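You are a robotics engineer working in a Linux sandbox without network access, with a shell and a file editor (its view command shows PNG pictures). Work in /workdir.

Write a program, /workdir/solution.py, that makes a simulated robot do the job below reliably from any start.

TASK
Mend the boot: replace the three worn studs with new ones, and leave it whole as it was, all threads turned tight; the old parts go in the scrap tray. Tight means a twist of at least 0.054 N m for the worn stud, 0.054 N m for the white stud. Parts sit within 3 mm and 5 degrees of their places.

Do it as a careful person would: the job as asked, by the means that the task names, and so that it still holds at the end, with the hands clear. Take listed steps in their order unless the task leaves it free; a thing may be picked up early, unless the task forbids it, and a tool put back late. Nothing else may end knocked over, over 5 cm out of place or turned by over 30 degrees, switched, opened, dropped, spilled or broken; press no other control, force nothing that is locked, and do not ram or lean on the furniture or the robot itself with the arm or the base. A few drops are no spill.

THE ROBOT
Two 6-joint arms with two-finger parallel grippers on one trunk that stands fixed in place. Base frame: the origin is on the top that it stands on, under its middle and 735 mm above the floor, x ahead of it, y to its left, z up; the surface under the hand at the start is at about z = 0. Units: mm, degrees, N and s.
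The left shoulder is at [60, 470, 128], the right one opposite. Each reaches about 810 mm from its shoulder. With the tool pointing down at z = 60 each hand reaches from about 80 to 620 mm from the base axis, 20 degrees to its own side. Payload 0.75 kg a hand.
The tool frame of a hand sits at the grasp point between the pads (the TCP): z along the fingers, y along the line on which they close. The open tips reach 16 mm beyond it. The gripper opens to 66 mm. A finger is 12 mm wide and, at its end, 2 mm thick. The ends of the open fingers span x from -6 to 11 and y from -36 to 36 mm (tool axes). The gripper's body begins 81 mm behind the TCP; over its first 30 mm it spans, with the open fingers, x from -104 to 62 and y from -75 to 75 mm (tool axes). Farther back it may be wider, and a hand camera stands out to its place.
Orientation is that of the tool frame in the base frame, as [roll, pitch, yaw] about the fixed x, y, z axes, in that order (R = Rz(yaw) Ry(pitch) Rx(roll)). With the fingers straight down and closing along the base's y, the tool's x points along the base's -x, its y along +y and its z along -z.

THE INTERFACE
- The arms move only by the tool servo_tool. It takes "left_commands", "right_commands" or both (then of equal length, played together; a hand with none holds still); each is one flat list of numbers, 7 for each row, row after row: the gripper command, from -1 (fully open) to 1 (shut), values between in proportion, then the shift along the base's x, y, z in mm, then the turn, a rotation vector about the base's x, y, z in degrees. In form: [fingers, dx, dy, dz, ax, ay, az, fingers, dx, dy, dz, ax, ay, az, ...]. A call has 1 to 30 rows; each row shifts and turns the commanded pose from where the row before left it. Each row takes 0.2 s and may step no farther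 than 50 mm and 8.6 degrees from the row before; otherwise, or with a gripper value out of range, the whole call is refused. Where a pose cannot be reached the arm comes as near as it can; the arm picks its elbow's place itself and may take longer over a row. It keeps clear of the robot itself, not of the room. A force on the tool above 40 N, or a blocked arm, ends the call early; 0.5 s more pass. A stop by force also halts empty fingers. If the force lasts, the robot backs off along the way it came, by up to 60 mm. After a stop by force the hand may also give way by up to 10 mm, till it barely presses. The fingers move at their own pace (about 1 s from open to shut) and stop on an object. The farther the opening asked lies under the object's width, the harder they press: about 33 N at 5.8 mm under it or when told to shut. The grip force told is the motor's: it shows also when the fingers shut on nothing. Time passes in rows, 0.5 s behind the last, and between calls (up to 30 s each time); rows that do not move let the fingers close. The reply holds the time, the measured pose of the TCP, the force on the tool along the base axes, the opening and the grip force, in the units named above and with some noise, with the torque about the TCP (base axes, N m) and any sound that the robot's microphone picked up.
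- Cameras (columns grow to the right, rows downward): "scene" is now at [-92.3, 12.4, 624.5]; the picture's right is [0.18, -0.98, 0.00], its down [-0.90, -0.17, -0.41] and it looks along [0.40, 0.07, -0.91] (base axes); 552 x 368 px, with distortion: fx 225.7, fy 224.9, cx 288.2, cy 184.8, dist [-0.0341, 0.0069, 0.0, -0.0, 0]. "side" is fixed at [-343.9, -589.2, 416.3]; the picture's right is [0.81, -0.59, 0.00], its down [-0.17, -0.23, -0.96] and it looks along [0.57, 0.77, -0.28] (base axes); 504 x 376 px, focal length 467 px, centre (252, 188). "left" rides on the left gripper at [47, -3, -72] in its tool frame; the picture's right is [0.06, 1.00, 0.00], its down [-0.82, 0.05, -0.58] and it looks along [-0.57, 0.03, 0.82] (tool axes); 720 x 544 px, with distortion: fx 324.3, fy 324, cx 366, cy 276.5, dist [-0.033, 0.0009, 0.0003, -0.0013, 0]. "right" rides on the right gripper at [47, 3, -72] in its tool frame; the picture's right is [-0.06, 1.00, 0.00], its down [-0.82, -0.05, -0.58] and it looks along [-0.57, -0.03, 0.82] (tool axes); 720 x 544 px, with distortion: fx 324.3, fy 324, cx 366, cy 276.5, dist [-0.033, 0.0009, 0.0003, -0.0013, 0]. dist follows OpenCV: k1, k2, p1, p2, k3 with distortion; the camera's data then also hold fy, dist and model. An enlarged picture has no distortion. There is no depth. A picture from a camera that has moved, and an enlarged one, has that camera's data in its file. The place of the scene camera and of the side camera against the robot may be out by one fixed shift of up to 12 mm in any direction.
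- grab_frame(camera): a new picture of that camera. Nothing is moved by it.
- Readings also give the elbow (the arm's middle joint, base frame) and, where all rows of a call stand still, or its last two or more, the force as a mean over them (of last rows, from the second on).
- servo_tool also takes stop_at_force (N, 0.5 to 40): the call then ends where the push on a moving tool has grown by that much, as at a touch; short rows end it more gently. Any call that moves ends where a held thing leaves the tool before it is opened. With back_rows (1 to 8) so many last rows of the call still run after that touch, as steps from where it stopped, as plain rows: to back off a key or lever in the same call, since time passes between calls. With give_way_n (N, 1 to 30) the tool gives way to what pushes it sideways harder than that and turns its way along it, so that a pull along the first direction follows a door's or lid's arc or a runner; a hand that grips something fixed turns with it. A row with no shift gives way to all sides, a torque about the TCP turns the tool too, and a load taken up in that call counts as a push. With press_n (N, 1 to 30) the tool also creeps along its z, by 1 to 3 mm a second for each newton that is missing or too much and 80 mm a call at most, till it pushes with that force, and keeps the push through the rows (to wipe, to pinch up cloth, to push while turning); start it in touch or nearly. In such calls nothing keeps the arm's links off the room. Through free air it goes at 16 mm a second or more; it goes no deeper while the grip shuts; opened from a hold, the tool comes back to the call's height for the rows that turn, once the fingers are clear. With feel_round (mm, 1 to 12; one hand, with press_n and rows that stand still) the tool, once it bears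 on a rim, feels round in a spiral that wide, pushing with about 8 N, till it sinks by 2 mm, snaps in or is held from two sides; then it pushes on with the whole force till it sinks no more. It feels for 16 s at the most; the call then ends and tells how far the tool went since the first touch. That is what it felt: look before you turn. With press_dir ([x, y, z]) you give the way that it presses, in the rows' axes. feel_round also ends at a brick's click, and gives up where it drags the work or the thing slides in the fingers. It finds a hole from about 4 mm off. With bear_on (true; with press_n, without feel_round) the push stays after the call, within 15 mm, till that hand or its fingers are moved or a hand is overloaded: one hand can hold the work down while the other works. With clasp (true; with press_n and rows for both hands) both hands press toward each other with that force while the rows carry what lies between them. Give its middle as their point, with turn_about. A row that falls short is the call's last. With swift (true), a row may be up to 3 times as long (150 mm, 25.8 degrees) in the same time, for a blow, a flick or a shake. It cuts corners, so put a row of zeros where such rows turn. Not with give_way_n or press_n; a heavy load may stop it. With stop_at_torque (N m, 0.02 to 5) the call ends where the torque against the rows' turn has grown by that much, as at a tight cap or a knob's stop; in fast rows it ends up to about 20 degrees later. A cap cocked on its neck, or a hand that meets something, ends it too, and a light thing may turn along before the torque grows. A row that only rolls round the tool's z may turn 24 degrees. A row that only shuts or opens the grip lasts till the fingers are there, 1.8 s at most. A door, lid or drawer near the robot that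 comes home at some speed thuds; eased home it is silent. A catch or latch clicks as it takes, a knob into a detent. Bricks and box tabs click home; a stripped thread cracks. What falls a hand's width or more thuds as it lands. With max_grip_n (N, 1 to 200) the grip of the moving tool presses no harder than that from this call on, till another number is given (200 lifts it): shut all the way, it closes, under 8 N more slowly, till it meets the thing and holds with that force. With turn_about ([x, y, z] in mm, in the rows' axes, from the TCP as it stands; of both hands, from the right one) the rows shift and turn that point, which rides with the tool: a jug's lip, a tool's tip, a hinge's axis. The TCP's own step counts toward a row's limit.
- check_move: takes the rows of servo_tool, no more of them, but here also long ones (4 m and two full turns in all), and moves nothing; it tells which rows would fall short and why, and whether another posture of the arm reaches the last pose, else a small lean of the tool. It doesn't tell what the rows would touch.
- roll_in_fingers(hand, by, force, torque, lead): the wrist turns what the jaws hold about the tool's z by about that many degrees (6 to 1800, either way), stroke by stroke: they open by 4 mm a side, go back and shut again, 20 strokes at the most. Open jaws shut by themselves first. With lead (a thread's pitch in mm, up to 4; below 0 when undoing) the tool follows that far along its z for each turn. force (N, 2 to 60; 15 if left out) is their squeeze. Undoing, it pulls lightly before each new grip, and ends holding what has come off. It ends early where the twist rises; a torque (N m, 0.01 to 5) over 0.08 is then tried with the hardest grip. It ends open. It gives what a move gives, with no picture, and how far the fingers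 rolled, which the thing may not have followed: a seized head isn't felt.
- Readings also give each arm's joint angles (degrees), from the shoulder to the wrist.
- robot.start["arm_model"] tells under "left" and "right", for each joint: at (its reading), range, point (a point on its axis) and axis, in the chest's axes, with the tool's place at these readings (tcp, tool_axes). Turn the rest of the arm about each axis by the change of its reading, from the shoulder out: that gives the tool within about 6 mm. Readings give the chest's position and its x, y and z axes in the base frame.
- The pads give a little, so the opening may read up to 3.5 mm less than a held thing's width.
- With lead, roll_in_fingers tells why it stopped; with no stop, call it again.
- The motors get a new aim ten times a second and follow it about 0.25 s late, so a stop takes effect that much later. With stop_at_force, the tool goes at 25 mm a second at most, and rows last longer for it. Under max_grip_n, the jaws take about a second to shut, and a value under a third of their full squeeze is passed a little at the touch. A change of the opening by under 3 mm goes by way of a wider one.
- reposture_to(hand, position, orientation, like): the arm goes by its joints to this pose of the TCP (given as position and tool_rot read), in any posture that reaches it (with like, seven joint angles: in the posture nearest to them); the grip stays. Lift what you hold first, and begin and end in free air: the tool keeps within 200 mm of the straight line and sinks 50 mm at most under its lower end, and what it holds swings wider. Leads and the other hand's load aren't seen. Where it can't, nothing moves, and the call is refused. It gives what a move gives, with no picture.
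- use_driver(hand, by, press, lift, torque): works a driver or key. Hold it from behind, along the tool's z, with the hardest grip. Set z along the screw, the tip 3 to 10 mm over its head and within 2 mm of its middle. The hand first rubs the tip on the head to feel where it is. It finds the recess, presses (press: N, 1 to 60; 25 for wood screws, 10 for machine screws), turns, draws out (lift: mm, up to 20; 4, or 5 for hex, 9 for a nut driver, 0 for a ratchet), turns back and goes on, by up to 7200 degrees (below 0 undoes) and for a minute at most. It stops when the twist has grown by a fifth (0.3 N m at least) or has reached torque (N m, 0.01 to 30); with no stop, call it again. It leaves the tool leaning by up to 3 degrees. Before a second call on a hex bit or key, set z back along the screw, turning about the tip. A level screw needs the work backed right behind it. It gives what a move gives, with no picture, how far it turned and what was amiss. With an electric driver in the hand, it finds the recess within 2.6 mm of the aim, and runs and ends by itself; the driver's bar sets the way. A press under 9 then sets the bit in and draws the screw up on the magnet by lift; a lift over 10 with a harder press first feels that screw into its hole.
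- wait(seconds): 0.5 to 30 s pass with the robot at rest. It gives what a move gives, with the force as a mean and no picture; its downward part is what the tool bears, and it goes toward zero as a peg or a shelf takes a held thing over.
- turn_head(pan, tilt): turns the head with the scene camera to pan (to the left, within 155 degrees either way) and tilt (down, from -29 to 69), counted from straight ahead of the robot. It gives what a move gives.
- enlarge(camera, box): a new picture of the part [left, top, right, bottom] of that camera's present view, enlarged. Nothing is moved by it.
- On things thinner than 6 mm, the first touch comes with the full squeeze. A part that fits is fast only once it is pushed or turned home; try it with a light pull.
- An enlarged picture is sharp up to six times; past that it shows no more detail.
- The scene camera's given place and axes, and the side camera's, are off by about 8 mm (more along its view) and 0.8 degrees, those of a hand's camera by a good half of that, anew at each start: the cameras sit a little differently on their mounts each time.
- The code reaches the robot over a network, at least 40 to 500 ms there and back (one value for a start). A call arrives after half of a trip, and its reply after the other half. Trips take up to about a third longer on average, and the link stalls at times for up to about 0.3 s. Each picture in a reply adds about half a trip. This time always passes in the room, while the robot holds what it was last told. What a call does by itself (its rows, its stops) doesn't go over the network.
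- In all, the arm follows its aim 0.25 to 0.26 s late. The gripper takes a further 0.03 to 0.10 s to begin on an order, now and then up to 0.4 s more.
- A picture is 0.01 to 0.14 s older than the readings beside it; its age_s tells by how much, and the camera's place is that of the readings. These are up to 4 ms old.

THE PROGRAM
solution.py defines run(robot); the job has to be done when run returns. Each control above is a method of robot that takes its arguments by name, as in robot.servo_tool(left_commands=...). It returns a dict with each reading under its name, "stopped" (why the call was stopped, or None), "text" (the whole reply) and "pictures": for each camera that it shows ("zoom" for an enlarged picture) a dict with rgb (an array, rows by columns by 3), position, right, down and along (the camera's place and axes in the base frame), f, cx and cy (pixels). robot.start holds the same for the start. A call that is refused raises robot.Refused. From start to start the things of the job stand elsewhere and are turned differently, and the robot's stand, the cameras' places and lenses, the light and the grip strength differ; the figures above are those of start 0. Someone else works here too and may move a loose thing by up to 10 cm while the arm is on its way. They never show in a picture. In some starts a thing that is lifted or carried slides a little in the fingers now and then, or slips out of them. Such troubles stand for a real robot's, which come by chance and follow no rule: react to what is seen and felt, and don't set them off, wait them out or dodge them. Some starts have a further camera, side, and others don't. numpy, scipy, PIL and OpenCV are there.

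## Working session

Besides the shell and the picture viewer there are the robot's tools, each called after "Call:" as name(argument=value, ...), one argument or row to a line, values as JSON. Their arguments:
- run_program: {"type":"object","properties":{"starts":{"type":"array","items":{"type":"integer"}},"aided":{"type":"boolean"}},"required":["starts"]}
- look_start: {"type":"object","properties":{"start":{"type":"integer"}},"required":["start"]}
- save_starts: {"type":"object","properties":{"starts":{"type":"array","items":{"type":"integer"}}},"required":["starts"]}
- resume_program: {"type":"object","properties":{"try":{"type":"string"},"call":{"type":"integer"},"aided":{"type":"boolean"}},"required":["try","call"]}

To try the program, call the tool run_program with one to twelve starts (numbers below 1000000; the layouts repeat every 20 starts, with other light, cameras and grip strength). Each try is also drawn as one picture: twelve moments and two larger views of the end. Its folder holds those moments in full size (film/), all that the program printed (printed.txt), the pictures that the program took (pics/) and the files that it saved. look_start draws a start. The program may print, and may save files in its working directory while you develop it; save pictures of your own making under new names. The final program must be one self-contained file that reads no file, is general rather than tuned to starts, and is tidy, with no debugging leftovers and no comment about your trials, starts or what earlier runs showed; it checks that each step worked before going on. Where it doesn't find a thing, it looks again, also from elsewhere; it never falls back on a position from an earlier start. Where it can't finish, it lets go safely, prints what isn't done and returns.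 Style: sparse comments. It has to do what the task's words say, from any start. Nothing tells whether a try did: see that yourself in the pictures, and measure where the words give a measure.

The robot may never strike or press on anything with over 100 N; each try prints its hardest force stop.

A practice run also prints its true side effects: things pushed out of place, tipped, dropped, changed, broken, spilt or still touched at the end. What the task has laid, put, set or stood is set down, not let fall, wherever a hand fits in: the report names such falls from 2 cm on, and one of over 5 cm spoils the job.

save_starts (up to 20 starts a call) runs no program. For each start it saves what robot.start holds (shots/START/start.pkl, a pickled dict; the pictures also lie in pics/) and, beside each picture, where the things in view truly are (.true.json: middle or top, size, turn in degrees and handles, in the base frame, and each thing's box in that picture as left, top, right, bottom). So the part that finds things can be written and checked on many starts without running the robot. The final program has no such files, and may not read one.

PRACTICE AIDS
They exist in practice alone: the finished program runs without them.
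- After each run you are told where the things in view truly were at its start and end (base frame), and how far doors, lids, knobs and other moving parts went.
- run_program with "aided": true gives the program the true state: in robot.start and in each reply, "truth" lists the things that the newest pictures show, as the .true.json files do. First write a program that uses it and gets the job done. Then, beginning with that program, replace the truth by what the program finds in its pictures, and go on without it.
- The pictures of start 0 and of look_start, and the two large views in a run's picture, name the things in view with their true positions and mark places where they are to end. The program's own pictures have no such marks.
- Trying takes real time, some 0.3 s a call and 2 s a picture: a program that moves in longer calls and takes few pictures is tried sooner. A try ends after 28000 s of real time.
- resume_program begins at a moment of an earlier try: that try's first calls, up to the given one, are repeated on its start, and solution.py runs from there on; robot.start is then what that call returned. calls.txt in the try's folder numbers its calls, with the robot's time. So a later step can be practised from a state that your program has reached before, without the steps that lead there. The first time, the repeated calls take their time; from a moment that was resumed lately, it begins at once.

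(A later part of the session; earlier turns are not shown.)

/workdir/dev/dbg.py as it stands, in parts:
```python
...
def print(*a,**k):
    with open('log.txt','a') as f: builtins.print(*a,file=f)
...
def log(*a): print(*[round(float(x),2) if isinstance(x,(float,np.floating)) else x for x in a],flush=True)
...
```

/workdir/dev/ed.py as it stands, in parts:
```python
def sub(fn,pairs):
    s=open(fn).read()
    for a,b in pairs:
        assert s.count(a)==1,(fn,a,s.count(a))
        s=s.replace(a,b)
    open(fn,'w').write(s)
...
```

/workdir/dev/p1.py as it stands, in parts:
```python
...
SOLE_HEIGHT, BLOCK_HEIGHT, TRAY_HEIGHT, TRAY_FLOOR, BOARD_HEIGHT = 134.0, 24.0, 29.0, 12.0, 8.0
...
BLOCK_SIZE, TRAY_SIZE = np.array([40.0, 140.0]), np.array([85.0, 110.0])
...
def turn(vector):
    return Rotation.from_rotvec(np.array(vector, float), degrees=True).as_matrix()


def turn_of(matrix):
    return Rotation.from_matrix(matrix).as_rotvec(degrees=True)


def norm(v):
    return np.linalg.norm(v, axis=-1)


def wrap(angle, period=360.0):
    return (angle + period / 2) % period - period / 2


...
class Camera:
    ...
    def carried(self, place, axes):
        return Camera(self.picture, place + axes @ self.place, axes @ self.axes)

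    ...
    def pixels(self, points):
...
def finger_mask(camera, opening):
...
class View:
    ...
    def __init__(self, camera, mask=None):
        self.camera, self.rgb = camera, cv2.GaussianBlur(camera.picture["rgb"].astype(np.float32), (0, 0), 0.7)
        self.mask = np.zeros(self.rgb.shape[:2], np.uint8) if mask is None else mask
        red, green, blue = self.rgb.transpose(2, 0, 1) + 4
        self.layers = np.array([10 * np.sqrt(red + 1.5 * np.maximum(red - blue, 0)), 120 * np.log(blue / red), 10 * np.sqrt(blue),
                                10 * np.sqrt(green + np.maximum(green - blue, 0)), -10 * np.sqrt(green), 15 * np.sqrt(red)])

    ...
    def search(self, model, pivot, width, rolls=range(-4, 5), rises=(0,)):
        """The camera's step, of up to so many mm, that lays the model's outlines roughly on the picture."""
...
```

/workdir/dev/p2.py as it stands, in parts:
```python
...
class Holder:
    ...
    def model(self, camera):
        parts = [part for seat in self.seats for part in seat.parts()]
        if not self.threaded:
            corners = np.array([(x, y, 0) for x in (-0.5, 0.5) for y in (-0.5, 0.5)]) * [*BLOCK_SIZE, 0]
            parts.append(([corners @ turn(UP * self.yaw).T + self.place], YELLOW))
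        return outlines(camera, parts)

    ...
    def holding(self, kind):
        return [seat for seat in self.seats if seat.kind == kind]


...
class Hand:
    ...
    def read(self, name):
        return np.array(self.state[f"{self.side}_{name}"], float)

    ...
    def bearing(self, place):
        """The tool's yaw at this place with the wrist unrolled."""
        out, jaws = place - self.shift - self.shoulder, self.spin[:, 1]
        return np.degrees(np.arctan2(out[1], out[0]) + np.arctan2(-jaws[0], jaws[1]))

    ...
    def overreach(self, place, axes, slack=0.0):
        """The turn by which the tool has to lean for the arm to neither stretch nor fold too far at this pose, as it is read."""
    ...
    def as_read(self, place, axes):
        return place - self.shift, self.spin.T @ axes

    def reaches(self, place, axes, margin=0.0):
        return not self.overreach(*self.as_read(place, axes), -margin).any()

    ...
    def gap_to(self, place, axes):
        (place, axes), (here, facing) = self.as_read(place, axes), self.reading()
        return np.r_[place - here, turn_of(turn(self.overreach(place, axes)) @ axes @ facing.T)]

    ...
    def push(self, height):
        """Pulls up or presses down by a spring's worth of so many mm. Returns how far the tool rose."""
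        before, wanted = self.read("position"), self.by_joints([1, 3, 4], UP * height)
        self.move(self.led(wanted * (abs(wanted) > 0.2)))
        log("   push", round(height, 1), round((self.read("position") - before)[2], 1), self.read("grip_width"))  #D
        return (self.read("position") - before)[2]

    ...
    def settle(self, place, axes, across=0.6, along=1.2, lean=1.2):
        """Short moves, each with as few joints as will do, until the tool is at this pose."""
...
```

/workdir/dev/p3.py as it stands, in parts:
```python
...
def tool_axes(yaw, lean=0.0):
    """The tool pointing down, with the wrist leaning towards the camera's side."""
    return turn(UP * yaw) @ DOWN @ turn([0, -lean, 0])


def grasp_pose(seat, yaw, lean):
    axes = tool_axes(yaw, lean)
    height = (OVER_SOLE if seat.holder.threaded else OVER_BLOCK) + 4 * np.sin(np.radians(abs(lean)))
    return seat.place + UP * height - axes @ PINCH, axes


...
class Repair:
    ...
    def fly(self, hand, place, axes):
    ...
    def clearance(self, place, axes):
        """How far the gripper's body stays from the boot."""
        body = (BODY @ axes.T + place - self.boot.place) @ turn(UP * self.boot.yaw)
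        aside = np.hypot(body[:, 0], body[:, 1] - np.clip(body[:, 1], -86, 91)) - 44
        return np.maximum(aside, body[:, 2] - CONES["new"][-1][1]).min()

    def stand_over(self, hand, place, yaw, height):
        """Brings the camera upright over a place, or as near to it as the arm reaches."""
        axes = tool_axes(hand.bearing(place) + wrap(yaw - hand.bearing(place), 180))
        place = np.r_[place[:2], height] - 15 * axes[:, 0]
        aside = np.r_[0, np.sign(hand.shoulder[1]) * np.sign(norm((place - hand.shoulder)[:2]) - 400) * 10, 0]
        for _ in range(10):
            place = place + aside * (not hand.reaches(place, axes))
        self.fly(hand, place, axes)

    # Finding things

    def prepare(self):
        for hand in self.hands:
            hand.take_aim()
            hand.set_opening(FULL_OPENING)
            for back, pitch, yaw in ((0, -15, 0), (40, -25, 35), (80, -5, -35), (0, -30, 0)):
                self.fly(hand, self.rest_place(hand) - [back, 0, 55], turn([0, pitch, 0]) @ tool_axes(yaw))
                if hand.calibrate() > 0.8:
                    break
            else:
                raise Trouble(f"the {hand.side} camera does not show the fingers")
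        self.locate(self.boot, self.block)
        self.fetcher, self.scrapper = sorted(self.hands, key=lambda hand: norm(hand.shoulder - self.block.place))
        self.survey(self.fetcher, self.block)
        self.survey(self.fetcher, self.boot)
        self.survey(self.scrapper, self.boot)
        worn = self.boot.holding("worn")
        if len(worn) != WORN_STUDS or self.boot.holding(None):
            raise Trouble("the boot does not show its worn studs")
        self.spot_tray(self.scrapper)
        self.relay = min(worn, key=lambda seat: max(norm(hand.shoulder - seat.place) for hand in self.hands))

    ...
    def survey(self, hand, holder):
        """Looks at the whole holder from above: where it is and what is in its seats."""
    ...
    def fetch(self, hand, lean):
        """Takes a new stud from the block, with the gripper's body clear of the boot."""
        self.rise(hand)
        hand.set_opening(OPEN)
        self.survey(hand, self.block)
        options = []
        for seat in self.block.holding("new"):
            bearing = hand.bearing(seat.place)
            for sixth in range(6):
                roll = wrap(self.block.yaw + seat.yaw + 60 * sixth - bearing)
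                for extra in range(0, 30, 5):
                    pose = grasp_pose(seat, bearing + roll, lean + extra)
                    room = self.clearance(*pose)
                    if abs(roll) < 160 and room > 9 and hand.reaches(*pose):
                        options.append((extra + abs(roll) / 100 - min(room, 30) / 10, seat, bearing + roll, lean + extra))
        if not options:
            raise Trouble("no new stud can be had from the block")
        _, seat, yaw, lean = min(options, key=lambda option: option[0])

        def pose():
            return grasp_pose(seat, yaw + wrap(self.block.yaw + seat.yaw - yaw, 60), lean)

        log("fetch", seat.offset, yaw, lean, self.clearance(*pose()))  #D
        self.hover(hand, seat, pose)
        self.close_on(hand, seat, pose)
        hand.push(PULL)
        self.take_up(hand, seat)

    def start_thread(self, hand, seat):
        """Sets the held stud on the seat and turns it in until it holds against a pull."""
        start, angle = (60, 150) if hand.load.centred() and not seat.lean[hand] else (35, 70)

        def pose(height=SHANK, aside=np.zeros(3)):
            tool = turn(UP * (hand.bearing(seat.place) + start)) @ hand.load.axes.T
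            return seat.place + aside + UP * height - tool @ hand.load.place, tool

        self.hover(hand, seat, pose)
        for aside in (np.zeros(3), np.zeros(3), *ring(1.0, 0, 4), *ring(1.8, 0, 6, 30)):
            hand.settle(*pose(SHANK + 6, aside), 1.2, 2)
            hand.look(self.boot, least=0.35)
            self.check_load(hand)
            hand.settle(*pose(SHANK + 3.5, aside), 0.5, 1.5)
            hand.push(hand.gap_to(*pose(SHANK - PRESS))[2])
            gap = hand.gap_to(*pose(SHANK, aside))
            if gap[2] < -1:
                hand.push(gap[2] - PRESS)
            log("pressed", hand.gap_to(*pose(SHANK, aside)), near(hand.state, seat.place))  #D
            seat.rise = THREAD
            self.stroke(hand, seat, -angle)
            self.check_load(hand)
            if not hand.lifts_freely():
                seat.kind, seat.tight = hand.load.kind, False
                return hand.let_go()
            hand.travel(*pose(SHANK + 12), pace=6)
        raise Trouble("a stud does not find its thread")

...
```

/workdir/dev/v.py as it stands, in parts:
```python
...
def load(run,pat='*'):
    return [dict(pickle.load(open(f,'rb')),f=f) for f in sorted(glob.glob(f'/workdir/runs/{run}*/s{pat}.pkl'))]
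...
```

```bash
cd /workdir/dev; cat ed.py | head -20; python3 - <<'E'
import re
p=open('p1.py').read()
a="10 * np.sqrt(green + np.maximum(green - blue, 0)), -10"
assert a in p
p=p.replace(a,"60 * np.log(green ** 2 / red / blue), -10"); open('p1.py','w').write(p)
p=open('p2.py').read()
a="""            corners = np.array([(x, y, 0) for x in (-0.5, 0.5) for y in (-0.5, 0.5)]) * [*BLOCK_SIZE, 0]
"""
assert a in p
p=p.replace(a,"""            corners = np.array(list(product((-0.5, 0.5), (-0.5, 0.5), (-1, 0)))) * [*BLOCK_SIZE, BLOCK_HEIGHT - BOARD_HEIGHT]
"""); open('p2.py','w').write(p)
E
cd ../runs; grep -n -i "stop" 047_start555/calls.txt | head; awk '{print}' 047_start555/calls.txt | tail -2; for r in 555 514 529; do ls 047_start$r/pics | grep png | sort -n | awk -F'[_.]' '{printf "%s%s ", $1, substr($2,1,1)}'; echo; echo; done | cut -c1-900; grep -c reposture 047_start555/calls.txt; grep -n "reposture" 047_start555/calls.txt | awk '{printf "%s ", $1}'
```

```text
def sub(fn,pairs):
    s=open(fn).read()
    for a,b in pairs:
        assert s.count(a)==1,(fn,a,s.count(a))
        s=s.replace(a,b)
    open(fn,'w').write(s)
def between(fn,a,b,new):
    s=open(fn).read(); i=s.index(a); j=s.index(b,i) if b else len(s)
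    open(fn,'w').write(s[:i]+new+s[j:])
589 1055.0 s grab_frame
590 1061.1 s servo_tool
000l 000r 000s 000s 005l 011r 014s 018r 022r 026l 029l 035l 038l 040l 048l 063l 071l 088l 100l 114l 128l 134l 136l 139l 152l 167l 176l 182l 191l 204l 216l 221l 224l 227l 234l 243l 250l 256l 264l 272l 284l 290r 295r 297r 299r 311r 313r 321r 338l 340l 342l 351l 353l 356l 368l 377l 383l 390l 398l 424l 437r 443r 445r 447r 456r 458r 460r 471r 479r 487r 495r 501r 525r 540r 545r 547r 549r 557r 559r 561r 571r 575r 577r 579r 591r 598r 604r 613r 619r 645r 

000l 000r 000s 000s 005l 011r 014s 018r 022r 026l 029l 035l 038l 040l 052l 060l 070l 078l 088l 101l 115l 121l 123l 127l 136l 143l 150l 158l 167l 176l 189l 195l 197l 199l 206l 214l 220l 229l 235l 244l 257l 263r 268r 270r 272r 282r 285r 287r 311l 313l 315l 328l 330l 332l 350l 354l 356l 358l 376l 384l 392l 400l 407l 432l 445r 451r 453r 456r 465r 467r 469r 478r 485r 491r 498r 506r 532r 544r 549r 553r 557r 565r 567r 570r 580r 588r 596r 604r 613r 638r 649r 

000l 000r 000s 000s 005l 011r 014s 018r 022r 026l 033l 038r 042s 046r 050r 054l 057l 063l 067l 070l 079l 088l 101l 108l 121l 134l 149l 156r 160r 164r 170r 184r 191r 199r 212l 214l 217l 226l 239l 246l 266l 277l 283l 285l 287l 296l 304l 311l 320l 328l 337l 350l 355r 361r 363r 367r 375r 377r 382r 397l 401l 403l 415l 417l 419l 429l 435l 444l 452l 458l 483l 498r 503r 505r 507r 515r 518r 522r 530r 537r 544r 552r 560r 589r 594r 596r 598r 609r 611r 618r 635l 639l 641l 647l 657l 663l 674l 687l 716l 

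19
1:1 5:5 27:27 93:93 107:107 172:172 185:185 235:235 253:253 268:268 293:293 306:306 393:393 406:406 491:491 503:503 512:512 513:513 520:520 
```

```bash
cd /workdir/runs; sed -n 486,535p 047_start555/calls.txt | awk '{printf "%s:%s:%s  ", $1,$2,substr($4,1,5)}'; echo; python3 - <<'E'
import cv2,json,numpy as np
t=[]
for n in (545,547,549,557,559,561):
    f=f'047_start555/pics/{n}_right'; print(n,json.load(open(f+'.json'))['position'])
    t.append(cv2.imread(f+'.png')[40:340,150:570])
cv2.imwrite('/workdir/dev/scratch/g.png',np.vstack([np.hstack(t[:3]),np.hstack(t[3:])]))
E
grep -n "^fetch" 048_start555/log.txt; sed -n 1,80p 047_start514/calls.txt | awk '{printf "%s:%s:%s  ", $1,$2,substr($4,1,5)}' | cut -c1-10;  grep -n "reposture" 047_start514/calls.txt | awk '{printf "%s ", $1}'
```

```text
486:877.3:servo  487:877.6:grab_  488:881.0:servo  489:883.4:servo  490:886.2:servo  491:887.1:repos  492:887.4:grab_  493:890.5:servo  494:890.7:grab_  495:893.0:servo  496:893.2:grab_  497:895.4:servo  498:896.9:servo  499:898.7:servo  500:901.2:servo  501:905.4:servo  502:906.9:servo  503:907.8:repos  504:908.1:grab_  505:911.8:servo  506:912.1:grab_  507:914.8:servo  508:915.0:grab_  509:917.4:servo  510:918.9:servo  511:920.8:servo  512:921.8:repos  513:922.8:repos  514:924.4:servo  515:926.1:servo  516:929.1:servo  517:929.3:grab_  518:934.2:servo  519:935.7:servo  520:936.7:repos  521:936.9:grab_  522:940.5:servo  523:940.7:grab_  524:943.4:servo  525:943.6:grab_  526:945.9:servo  527:947.4:servo  528:949.0:servo  529:950.3:servo  530:952.7:servo  531:954.2:servo  532:955.2:servo  533:956.8:servo  534:959.9:servo  535:961.5:servo  
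545 [178.3, -115.0, 151.5]
547 [179.9, -117.5, 125.4]
549 [179.6, -119.1, 108.4]
557 [267.5, -28.9, 268.5]
559 [264.6, -27.4, 243.3]
561 [264.3, -26.8, 231.6]
284:fetch [  0.  -47.1   0. ] 60.0 0 68.19
459:fetch [0. 0. 0.] 120.0 0 29.86
570:fetch [ 0.  47.1  0. ] -57.0 0 21.79
1:0.9:repo
1:1 5:5 27:27 82:82 96:96 147:147 161:161 209:209 228:228 241:241 268:268 284:284 302:302 309:309 401:401 415:415 496:496 511:511 
```

View /workdir/dev/scratch/g.png

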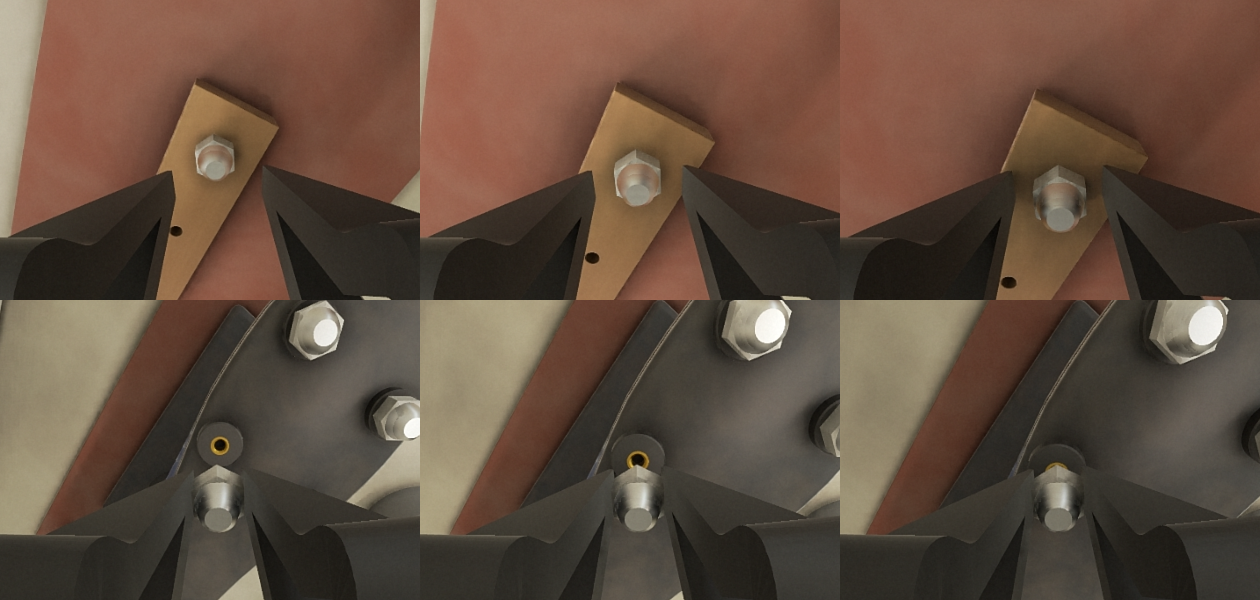

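```bash
cd /workdir/runs; python3 - <<'E'
import glob,re,numpy as np
rows=[]
for f in sorted(glob.glob('0[34]*/log.txt')):
    if int(f[:3])<35: continue
    L=[l for l in open(f) if 'HELD' not in l]
    for i,l in enumerate(L):
        if l.startswith('pressed'):
            ps=[]
            k=i-1
            while L[k].strip().startswith('push'): ps.insert(0,[float(x) for x in L[k].split()[1:3]]); k-=1
            g=np.array(re.search(r'\[(.*?)\]',l)[1].split(),float)
            z=re.search(r"\[[\d.-]+, [\d.-]+, ([\d.]+)\]",l)
            rows.append((f[:12],ps,g[2],z and z[1]))
print(len(rows),sum(len(r[1])==2 for r in rows))
for r in rows:
    if len(r[1])==2: print(r)
print(np.percentile([r[2] for r in rows],[0,2,10,50,90,98,100]))
E
grep -B8 -A1 "^pressed" 048_start555/log.txt | grep "push\|pressed\|load" | cut -c1-150 | tail -8; grep -A8 "look . *\(right\|left\) boot" 048_start529/log.txt | head -0; sed -n 1,45p 048_start529/log.txt | grep "look\|colour" | cut -c1-150
```

```text
276 77
('035_start127', [[-8.7, -2.4], [-6.3, 0.0]], np.float64(-1.28), '145.0')
('035_start138', [[-8.0, -0.1], [-7.9, 0.0]], np.float64(-2.89), '145.0')
('035_start189', [[-7.4, -0.7], [-6.7, 0.0]], np.float64(-1.71), '145.0')
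('035_start209', [[-9.7, -3.1], [-6.6, 0.0]], np.float64(-1.56), '145.0')
('035_start229', [[-7.5, -1.2], [-6.3, 0.0]], np.float64(-1.32), '145.0')
('035_start229', [[-7.7, -1.2], [-6.5, -0.1]], np.float64(-1.37), '145.0')
('036_start113', [[-8.7, -1.4], [-7.3, -0.1]], np.float64(-2.24), '145.0')
('036_start114', [[-8.0, -1.2], [-6.8, -0.1]], np.float64(-1.71), '145.0')
('036_start118', [[-8.8, -2.5], [-6.3, -0.1]], np.float64(-1.16), '145.0')
('036_start119', [[-7.3, 0.0], [-7.3, 0.0]], np.float64(-2.33), '145.0')
('036_start120', [[-9.7, -3.3], [-6.4, -0.1]], np.float64(-1.25), '145.0')
('036_start120', [[-9.5, -3.2], [-6.3, 0.0]], np.float64(-1.27), '145.0')
('036_start121', [[-8.2, -1.5], [-6.7, 0.0]], np.float64(-1.7), '145.0')
('036_start121', [[-8.8, -2.0], [-6.8, 0.0]], np.float64(-1.8), '145.0')
('036_start121', [[-7.5, 0.0], [-7.5, 0.0]], np.float64(-2.46), '145.0')
('036_start249', [[-8.1, -1.8], [-6.3, 0.0]], np.float64(-1.31), '145.0')
('036_start249', [[-7.9, -1.7], [-6.2, -0.1]], np.float64(-1.11), '145.0')
('036_start249', [[-9.4, -3.3], [-6.1, 0.0]], np.float64(-1.15), '145.0')
('036_start249', [[-9.4, -2.9], [-6.5, 0.0]], np.float64(-1.51), '145.0')
('037_start123', [[-9.0, -2.5], [-6.5, 0.0]], np.float64(-1.47), '145.0')
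('037_start124', [[-8.8, -2.3], [-6.5, 0.0]], np.float64(-1.5), '145.0')
('037_start124', [[-9.7, -3.2], [-6.5, 0.0]], np.float64(-1.51), '145.0')
('037_start125', [[-8.2, -1.9], [-6.3, 0.0]], np.float64(-1.3), '145.0')
('037_start126', [[-8.2, -1.5], [-6.7, 0.0]], np.float64(-1.66), '145.0')
('037_start126', [[-9.3, -2.4], [-6.9, -0.1]], np.float64(-1.84), '145.0')
('037_start128', [[-9.1, -2.8], [-6.3, -0.1]], np.float64(-1.2), '145.0')
('037_start128', [[-9.1, -2.9], [-6.2, 0.0]], np.float64(-1.23), '145.0')
('037_start130', [[-8.6, -0.1], [-8.5, -0.3]], np.float64(-3.21), '145.0')
('038_start262', [[-8.9, -2.4], [-6.5, 0.1]], np.float64(-1.63), '145.0')
('038_start267', [[-9.5, -3.2], [-6.3, 0.0]], np.float64(-1.31), '145.0')
('038_start269', [[-6.9, -0.1], [-6.8, 0.0]], np.float64(-1.79), '145.0')
('038_start269', [[-9.2, -3.1], [-6.1, 0.0]], np.float64(-1.11), '145.0')
('038_start269', [[-7.0, -0.1], [-6.9, 0.0]], np.float64(-1.94), '145.0')
('038_start272', [[-9.3, -3.0], [-6.3, -0.1]], np.float64(-1.22), '145.0')
('038_start275', [[-8.3, -1.8], [-6.5, -0.1]], np.float64(-1.4), '145.0')
('038_start278', [[-9.5, -3.4], [-6.1, -0.1]], np.float64(-0.99), '145.0')
('038_start278', [[-7.9, -1.2], [-6.7, 0.0]], np.float64(-1.68), '145.0')
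('038_start279', [[-9.0, -2.5], [-6.5, 0.0]], np.float64(-1.47), '145.0')
('038_start279', [[-10.8, -3.9], [-6.9, 0.0]], np.float64(-1.94), '145.0')
('038_start289', [[-10.1, -3.7], [-6.4, 0.0]], np.float64(-1.44), '145.0')
('038_start289', [[-8.6, -2.1], [-6.5, 0.0]], np.float64(-1.51), '145.0')
('038_start289', [[-8.9, -2.4], [-6.5, 0.0]], np.float64(-1.48), '145.0')
('038_start289', [[-10.2, -2.2], [-8.0, 0.0]], np.float64(-3.0), '145.0')
('041_start132', [[-7.3, -0.2], [-7.1, 0.0]], np.float64(-2.1), '145.0')
('041_start132', [[-8.0, -2.0], [-6.0, 0.0]], np.float64(-1.01), '145.0')
('041_start132', [[-8.9, -2.3], [-6.6, 0.0]], np.float64(-1.6), '145.0')
('041_start133', [[-9.5, -1.4], [-8.1, -0.2]], np.float64(-2.87), '145.0')
('041_start134', [[-8.8, -2.8], [-6.0, -0.1]], np.float64(-0.93), '145.0')
('043_start133', [[-8.4, -1.4], [-7.0, 0.0]], np.float64(-2.02), '145.0')
('043_start133', [[-8.7, -2.4], [-6.3, 0.0]], np.float64(-1.32), '145.0')
('043_start135', [[-7.7, -1.6], [-6.1, 0.0]], np.float64(-1.11), '145.0')
('043_start147', [[-9.9, -3.4], [-6.5, 0.0]], np.float64(-1.53), '145.0')
('043_start155', [[-8.6, -2.0], [-6.6, -0.2]], np.float64(-1.37), '145.0')
('043_start160', [[-7.7, -1.4], [-6.3, 0.0]], np.float64(-1.27), '145.0')
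('043_start160', [[-8.0, -1.2], [-6.8, 0.1]], np.float64(-1.88), '145.0')
('043_start267', [[-9.9, -3.5], [-6.4, -0.1]], np.float64(-1.33), '145.0')
('043_start272', [[-7.0, -0.3], [-6.7, 0.0]], np.float64(-1.75), '145.0')
('043_start329', [[-6.8, -0.1], [-6.7, 0.0]], np.float64(-1.65), '145.0')
('043_start329', [[-7.5, -0.2], [-7.3, 0.0]], np.float64(-2.3), '145.0')
('043_start329', [[-9.2, -2.4], [-6.8, 0.1]], np.float64(-1.86), '145.0')
('043_start329', [[-7.0, -0.2], [-6.8, 0.1]], np.float64(-1.91), '145.0')
('045_start131', [[-8.0, -2.0], [-6.0, 0.0]], np.float64(-1.01), '145.0')
('045_start133', [[-9.0, -1.3], [-7.7, -0.1]], np.float64(-2.63), '145.0')
('045_start133', [[-8.2, -2.1], [-6.1, 0.0]], np.float64(-1.14), '145.0')
('045_start153', [[-7.8, -1.2], [-6.6, -0.1]], np.float64(-1.49), '145.0')
('045_start160', [[-7.8, -1.0], [-6.8, 0.0]], np.float64(-1.82), '145.0')
('045_start19/', [[-8.5, -0.8], [-7.7, 0.0]], np.float64(-2.71), '145.0')
('045_start19/', [[-8.4, -2.4], [-6.0, 0.0]], np.float64(-1.02), '145.0')
('045_start19/', [[-8.0, -1.5], [-6.5, 0.0]], np.float64(-1.49), '145.0')
('045_start191', [[-9.5, -3.5], [-6.0, 0.0]], np.float64(-1.01), '145.0')
('045_start272', [[-9.3, -2.2], [-7.1, -0.1]], np.float64(-1.97), '145.0')
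('045_start272', [[-8.8, -2.6], [-6.2, -0.1]], np.float64(-1.13), '145.0')
('045_start413', [[-9.9, -3.9], [-6.0, 0.0]], np.float64(-1.02), '145.0')
('045_start413', [[-9.1, -2.8], [-6.3, 0.0]], np.float64(-1.29), '145.0')
('048_start514', [[-9.2, -2.0], [-7.2, 0.0]], np.float64(-2.25), '145.0')
('048_start529', [[-9.2, -3.1], [-6.1, 0.0]], np.float64(-1.06), '145.0')
('048_start555', [[-10.0, -3.9], [-6.1, 0.0]], np.float64(-1.08), '145.0')
[-3.21  -2.545 -1.67  -0.57   0.395  1.475  2.52 ]
   push -6.1 0.0 15.3
pressed [ 0.34  0.16 -1.08 -0.9  -0.51  0.18] [('white', [185.0, 140.0, 145.0], 19.0, 0)]
   load (np.float64(-0.5), -1, 0) [-0.33 -0.01  0.7   0.07  0.84  0.34] 0.71 [ 0.97  0.01 15.19] 0.9
   push -7.2 -1.7 15.3
pressed [-0.65  0.56 -0.51 -0.01 -0.9   0.04] [('white', [184.0, -48.0, 145.0], -76.0, 0)]
   load (np.float64(0.0), 0, 0) [-0.31 -0.02  0.26  0.08 -0.08 -0.01] 0.71 [ 1.19  0.02 16.95] -0.8
   push -8.8 -4.1 15.3
pressed [-0.43  0.03  0.34  1.18 -0.09  0.21] [('white', [236.0, 10.0, 145.0], 101.0, 0)]
look right stud block [13.97 -5.51  0.3  -1.05 -2.82 -4.09] 0.99 -> [13.97 -5.51  0.3 ] [-1.05 -2.82 -4.09]
   colour [  0.  -47.1] unknown [-0.    0.16  0.37] [-0.03  0.09  0.3 ] 1.89
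   colour [0. 0.] unknown [-0.02  0.13  0.33] [-0.01  0.24  0.54] 1.64
   colour [ 0.  47.1] unknown [0.03 0.2  0.44] [0.07 0.33 0.63] 1.88
look right boot [20.58 -0.15 -0.62  0.3   0.02  1.16] 0.93 -> [20.58 -0.15 -0.33] [-0.72 -2.79 -2.95]
   colour [ 29. -90.] unknown [0.66 0.68 0.68] [0.65 0.68 0.68] 0.76
   colour [ 29. -32.] unknown [0.49 0.45 0.37] [0.54 0.5  0.42] 0.03
look left boot [ 4.97 -1.75  1.9   2.48 -2.51  2.14] 0.89 -> [ 4.97 -1.75  1.9 ] [ 2.48 -2.51  2.14]
   colour [-23. -90.] unknown [0.5  0.46 0.35] [0.2  0.14 0.02] -0.02
   colour [ 29. -90.] new [0.61 0.62 0.58] [0.58 0.62 0.62] 0.81
   colour [ 29. -32.] worn [0.48 0.43 0.33] [0.45 0.4  0.29] -0.07
   colour [-21.5  98. ] unknown [0.48 0.42 0.32] [0.51 0.47 0.37] -0.08
   colour [21.5 98. ] unknown [0.66 0.7  0.7 ] [0.67 0.72 0.77] 0.9
look left boot [-2.59 -0.44 -0.82  0.51  0.2  -0.41] 0.91 -> [ 2.38 -2.19  1.09] [ 2.98 -2.33  1.71]
   colour [ 29. -32.] worn [0.5  0.45 0.36] [0.49 0.43 0.34] 0.01
look left boot [-0.39 -0.36  0.23  0.11 -0.2  -0.27] 0.84 -> [ 1.99 -2.55  1.31] [ 3.09 -2.54  1.44]
look left boot [ 0.09 -0.14 -0.19 -0.01 -0.07 -0.45] 0.74 -> [ 2.08 -2.69  1.12] [ 3.06 -2.63  1.  ]
```

```bash
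cd /workdir/runs; python3 - <<'E'
import cv2,json,numpy as np
t=[]
for n in ('022_right','026_left','033_left','050_right','054_left'):
    f=f'047_start529/pics/{n}'; print(n,json.load(open(f+'.json'))['position'])
    t.append(cv2.resize(cv2.imread(f+'.png')[0:360],None,fx=.6,fy=.6,interpolation=cv2.INTER_AREA))
t.append(t[0]*0)
cv2.imwrite('/workdir/dev/scratch/g.png',np.vstack([np.hstack(t[:3]),np.hstack(t[3:])]))
E
sed -n 1,60p 047_start529/calls.txt | awk '{printf "%s:%s:%s  ", $1,$2,substr($4,1,5)}'
```

```text
022_right [298.0, -65.1, 330.4]
026_left [276.8, 58.0, 327.2]
033_left [232.2, 444.3, 266.7]
050_right [296.9, -66.0, 328.5]
054_left [272.8, 55.4, 327.6]
1:0.8:repos  2:1.5:servo  3:5.1:servo  4:5.1:grab_  5:6.0:repos  6:6.7:servo  7:8.3:servo  8:12.0:servo  9:12.1:grab_  10:13.7:servo  11:14.9:turn_  12:15.0:grab_  13:20.1:servo  14:22.0:servo  15:22.1:grab_  16:26.0:servo  17:28.2:servo  18:28.2:grab_  19:33.7:servo  20:37.5:servo  21:37.5:grab_  22:40.2:repos  23:41.0:repos  24:41.7:servo  25:45.7:servo  26:45.7:grab_  27:46.6:repos  28:47.3:servo  29:48.9:servo  30:50.5:servo  31:50.5:grab_  32:52.1:servo  33:53.2:turn_  34:53.2:grab_  35:58.7:servo  36:60.6:servo  37:60.7:grab_  38:64.1:servo  39:66.4:servo  40:66.5:grab_  41:72.0:servo  42:76.1:servo  43:76.2:grab_  44:80.8:servo  45:80.8:grab_  46:83.5:servo  47:87.7:servo  48:89.0:servo  49:89.8:repos  50:89.8:grab_  51:92.8:servo  52:94.1:servo  53:94.2:grab_  54:96.0:servo  55:97.4:servo  56:97.4:grab_  57:98.7:servo  58:101.8:servo  59:102.6:servo  60:103.5:servo  
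```

View /workdir/dev/scratch/g.png

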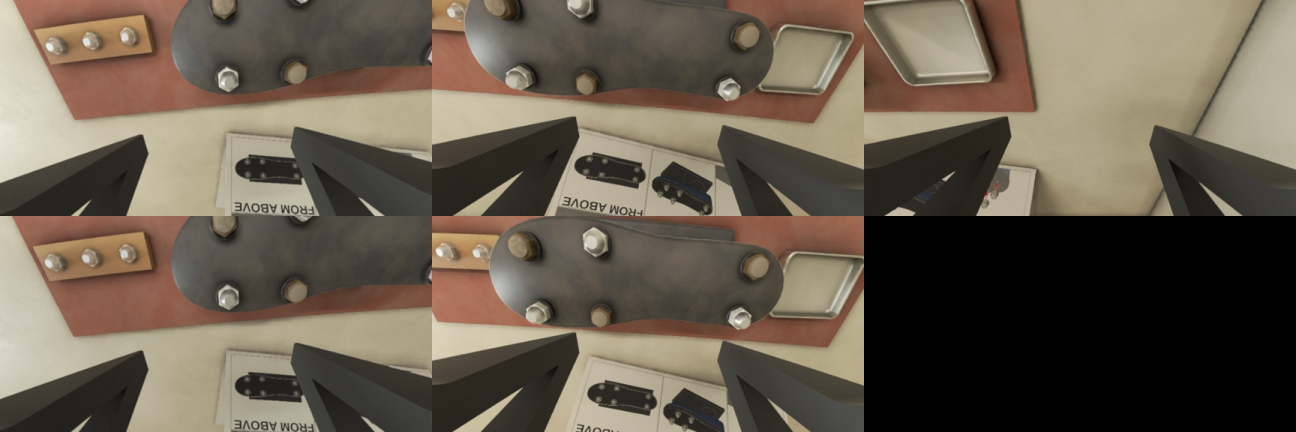

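```bash
cd /workdir/dev; cat > t_see.py <<'E'
import sys,pickle,glob; sys.path.insert(0,'/workdir/dev')
import dbg; dbg.print=lambda *a,**k:None
from p3 import *
import builtins
class R: pass
def check(rep,hand,holder,height):
    got=[]
    rep.fly=lambda h,p,a: got.append((p,a))
    hand.shift,hand.spin=np.zeros(3),np.eye(3)
    rep.stand_over(hand,holder.place,holder.yaw,height)
    p,a=got[0]; lean=hand.overreach(p,a); a=turn(lean)@a
    cam=Camera(pic,*hand.mount); m=finger_mask(cam,66); cam=cam.carried(p,a)
    px=cam.pixels([s.place+UP*10 for s in holder.seats])
    return f'{hand.side[0]} {holder.name[:4]} lean {norm(turn_of(a@tool_axes(np.degrees(np.arctan2(-a[0,1],a[1,1]))).T)):.0f} rows {px[:,1].min():.0f}-{px[:,1].max():.0f} cols {px[:,0].min():.0f}-{px[:,0].max():.0f}'
pic=pickle.load(open(sorted(glob.glob('/workdir/shots/*/start.pkl'))[0],'rb'))['pictures']['left']
for run in ('048_start512','045_start131','048_start514','045_start267','048_start529','045_start216'):
    rep=pickle.load(open(f'/workdir/runs/{run}/ck01.pkl','rb'))
    builtins.print(run[-3:],' | '.join(check(rep,h,o,o.height+120) for h,o in ((rep.hands[0],rep.boot),(rep.hands[1],rep.boot),(rep.hands[1],rep.block))))
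E
python3 t_see.py; python3 - <<'E'
from ed import *
sub('p3.py',[("""        axes = tool_axes(hand.bearing(place) + wrap(yaw - hand.bearing(place), 180))
        place = np.r_[place[:2], height] - 15 * axes[:, 0]
""","""        axes, depth = tool_axes(hand.bearing(place) + wrap(yaw - hand.bearing(place), 180)), height - place[2]
        place = np.r_[place[:2], height] - 15 * axes[:, 0]
"""),("""            place = place + aside * (not hand.reaches(place, axes))
        self.fly(hand, place, axes)
""","""            place = place + aside * (not hand.reaches(place, axes))
        sight = turn(hand.overreach(*hand.as_read(place, axes))) @ axes[:, 2]
        self.fly(hand, place - [0.7 * depth * max(sight[0], 0), 0, 0], axes)
""")])
E
echo; python3 t_see.py
```

```text
512 l boot lean 0 rows 55-183 cols 179-575 | r boot lean 0 rows 68-190 cols 247-623 | r stud lean 0 rows 125-137 cols 282-457
131 l boot lean 0 rows 64-184 cols 158-534 | r boot lean 0 rows 73-193 cols 181-553 | r stud lean 0 rows 126-137 cols 273-448
514 l boot lean 0 rows 64-186 cols 174-561 | r boot lean 0 rows 53-184 cols 280-681 | r stud lean 0 rows 118-130 cols 275-462
267 l boot lean 0 rows 67-185 cols 176-554 | r boot lean 0 rows 58-183 cols 326-702 | r stud lean 0 rows 122-133 cols 282-458
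529 l boot lean 0 rows 40-171 cols 127-532 | r boot lean 0 rows 45-181 cols 382-786 | r stud lean 0 rows 119-130 cols 268-460
216 l boot lean 0 rows 52-174 cols 59-447 | r boot lean 0 rows 68-191 cols 271-652 | r stud lean 0 rows 129-140 cols 267-445

512 l boot lean 0 rows 55-183 cols 179-575 | r boot lean 0 rows 68-190 cols 247-623 | r stud lean 0 rows 125-137 cols 282-457
131 l boot lean 0 rows 64-184 cols 158-534 | r boot lean 0 rows 73-193 cols 181-553 | r stud lean 0 rows 126-137 cols 273-448
514 l boot lean 0 rows 64-186 cols 174-561 | r boot lean 0 rows 53-184 cols 280-681 | r stud lean 0 rows 118-130 cols 275-462
267 l boot lean 0 rows 67-185 cols 176-554 | r boot lean 0 rows 58-183 cols 326-702 | r stud lean 0 rows 122-133 cols 282-458
529 l boot lean 0 rows 40-171 cols 127-532 | r boot lean 0 rows 45-181 cols 382-786 | r stud lean 0 rows 119-130 cols 268-460
216 l boot lean 0 rows 52-174 cols 59-447 | r boot lean 0 rows 68-191 cols 271-652 | r stud lean 0 rows 129-140 cols 267-445
```

```bash
cd /workdir/dev; cp bak4/p3.py p3.py; python3 - <<'E'
from ed import *
sub('p3.py',[("""        self.survey(self.scrapper, self.boot)
        worn = self.boot.holding("worn")
""","""        self.survey(self.scrapper, self.boot)
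        if self.boot.holding("unknown"):
            self.survey(self.scrapper, self.boot)
        worn = self.boot.holding("worn")
"""),("""            hand.settle(*pose(SHANK + 6, aside), 1.2, 2)
""","""            hand.settle(*pose(SHANK + 6.5, aside), 1.2, 2)
"""),("""            hand.settle(*pose(SHANK + 3.5, aside), 0.5, 1.5)
            hand.push(hand.gap_to(*pose(SHANK - PRESS))[2])
            gap = hand.gap_to(*pose(SHANK, aside))
            if gap[2] < -1:
                hand.push(gap[2] - PRESS)
""","""            hand.settle(*pose(SHANK + 4.5, aside), 0.5, 1.5)
            hand.push(hand.gap_to(*pose(SHANK - 3))[2])
            hand.push(-PRESS)
"""),("""                for extra in range(0, 30, 5):
                    pose = grasp_pose(seat, bearing + roll, lean + extra)
                    room = self.clearance(*pose)
                    if abs(roll) < 160 and room > 9 and hand.reaches(*pose):
                        options.append((extra + abs(roll) / 100 - min(room, 30) / 10, seat, bearing + roll, lean + extra))
""","""                for tilt in range(lean, 45, 5):
                    pose = grasp_pose(seat, bearing + roll, tilt)
                    room = self.clearance(*pose)
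                    if abs(roll) < 160 and room > 9 and hand.reaches(*pose):
                        options.append((tilt + abs(roll) / 100 - min(room, 30) / 10, seat, bearing + roll, tilt))
""")])
E
cat > t_fetch.py <<'E'
import sys,pickle,glob; sys.path.insert(0,'/workdir/dev')
from p3 import *
rep=pickle.load(open(sorted(glob.glob('/workdir/runs/048_start512/ck*.pkl'))[-1],'rb')); hand=rep.hands[1]
hand.shift,hand.spin=rep.block.frames['right']
for seat in rep.block.holding('new'):
    b=hand.bearing(seat.place)
    for sixth in range(6):
        roll=wrap(rep.block.yaw+seat.yaw+60*sixth-b)
        print(round(roll),[(t,round(rep.clearance(*grasp_pose(seat,b+roll,t))),hand.reaches(*grasp_pose(seat,b+roll,t))) for t in range(0,45,10)])
E
python3 t_fetch.py; cd ..; cat solution.py
```

```text
-69 [(0, -27, True), (10, -23, True), (20, -10, True), (30, 6, True), (40, 18, True)]
-9 [(0, -30, True), (10, -13, True), (20, 1, True), (30, 11, True), (40, 28, True)]
51 [(0, -5, True), (10, -1, True), (20, 1, True), (30, 11, True), (40, 20, True)]
111 [(0, -28, True), (10, -19, True), (20, -24, True), (30, -27, True), (40, -17, True)]
171 [(0, -13, True), (10, -24, True), (20, -31, True), (30, -32, True), (40, -30, True)]
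-129 [(0, 1, True), (10, -15, True), (20, -28, True), (30, -36, True), (40, -43, True)]
import sys; sys.path.insert(0,'/workdir/dev')
from p3 import *
```

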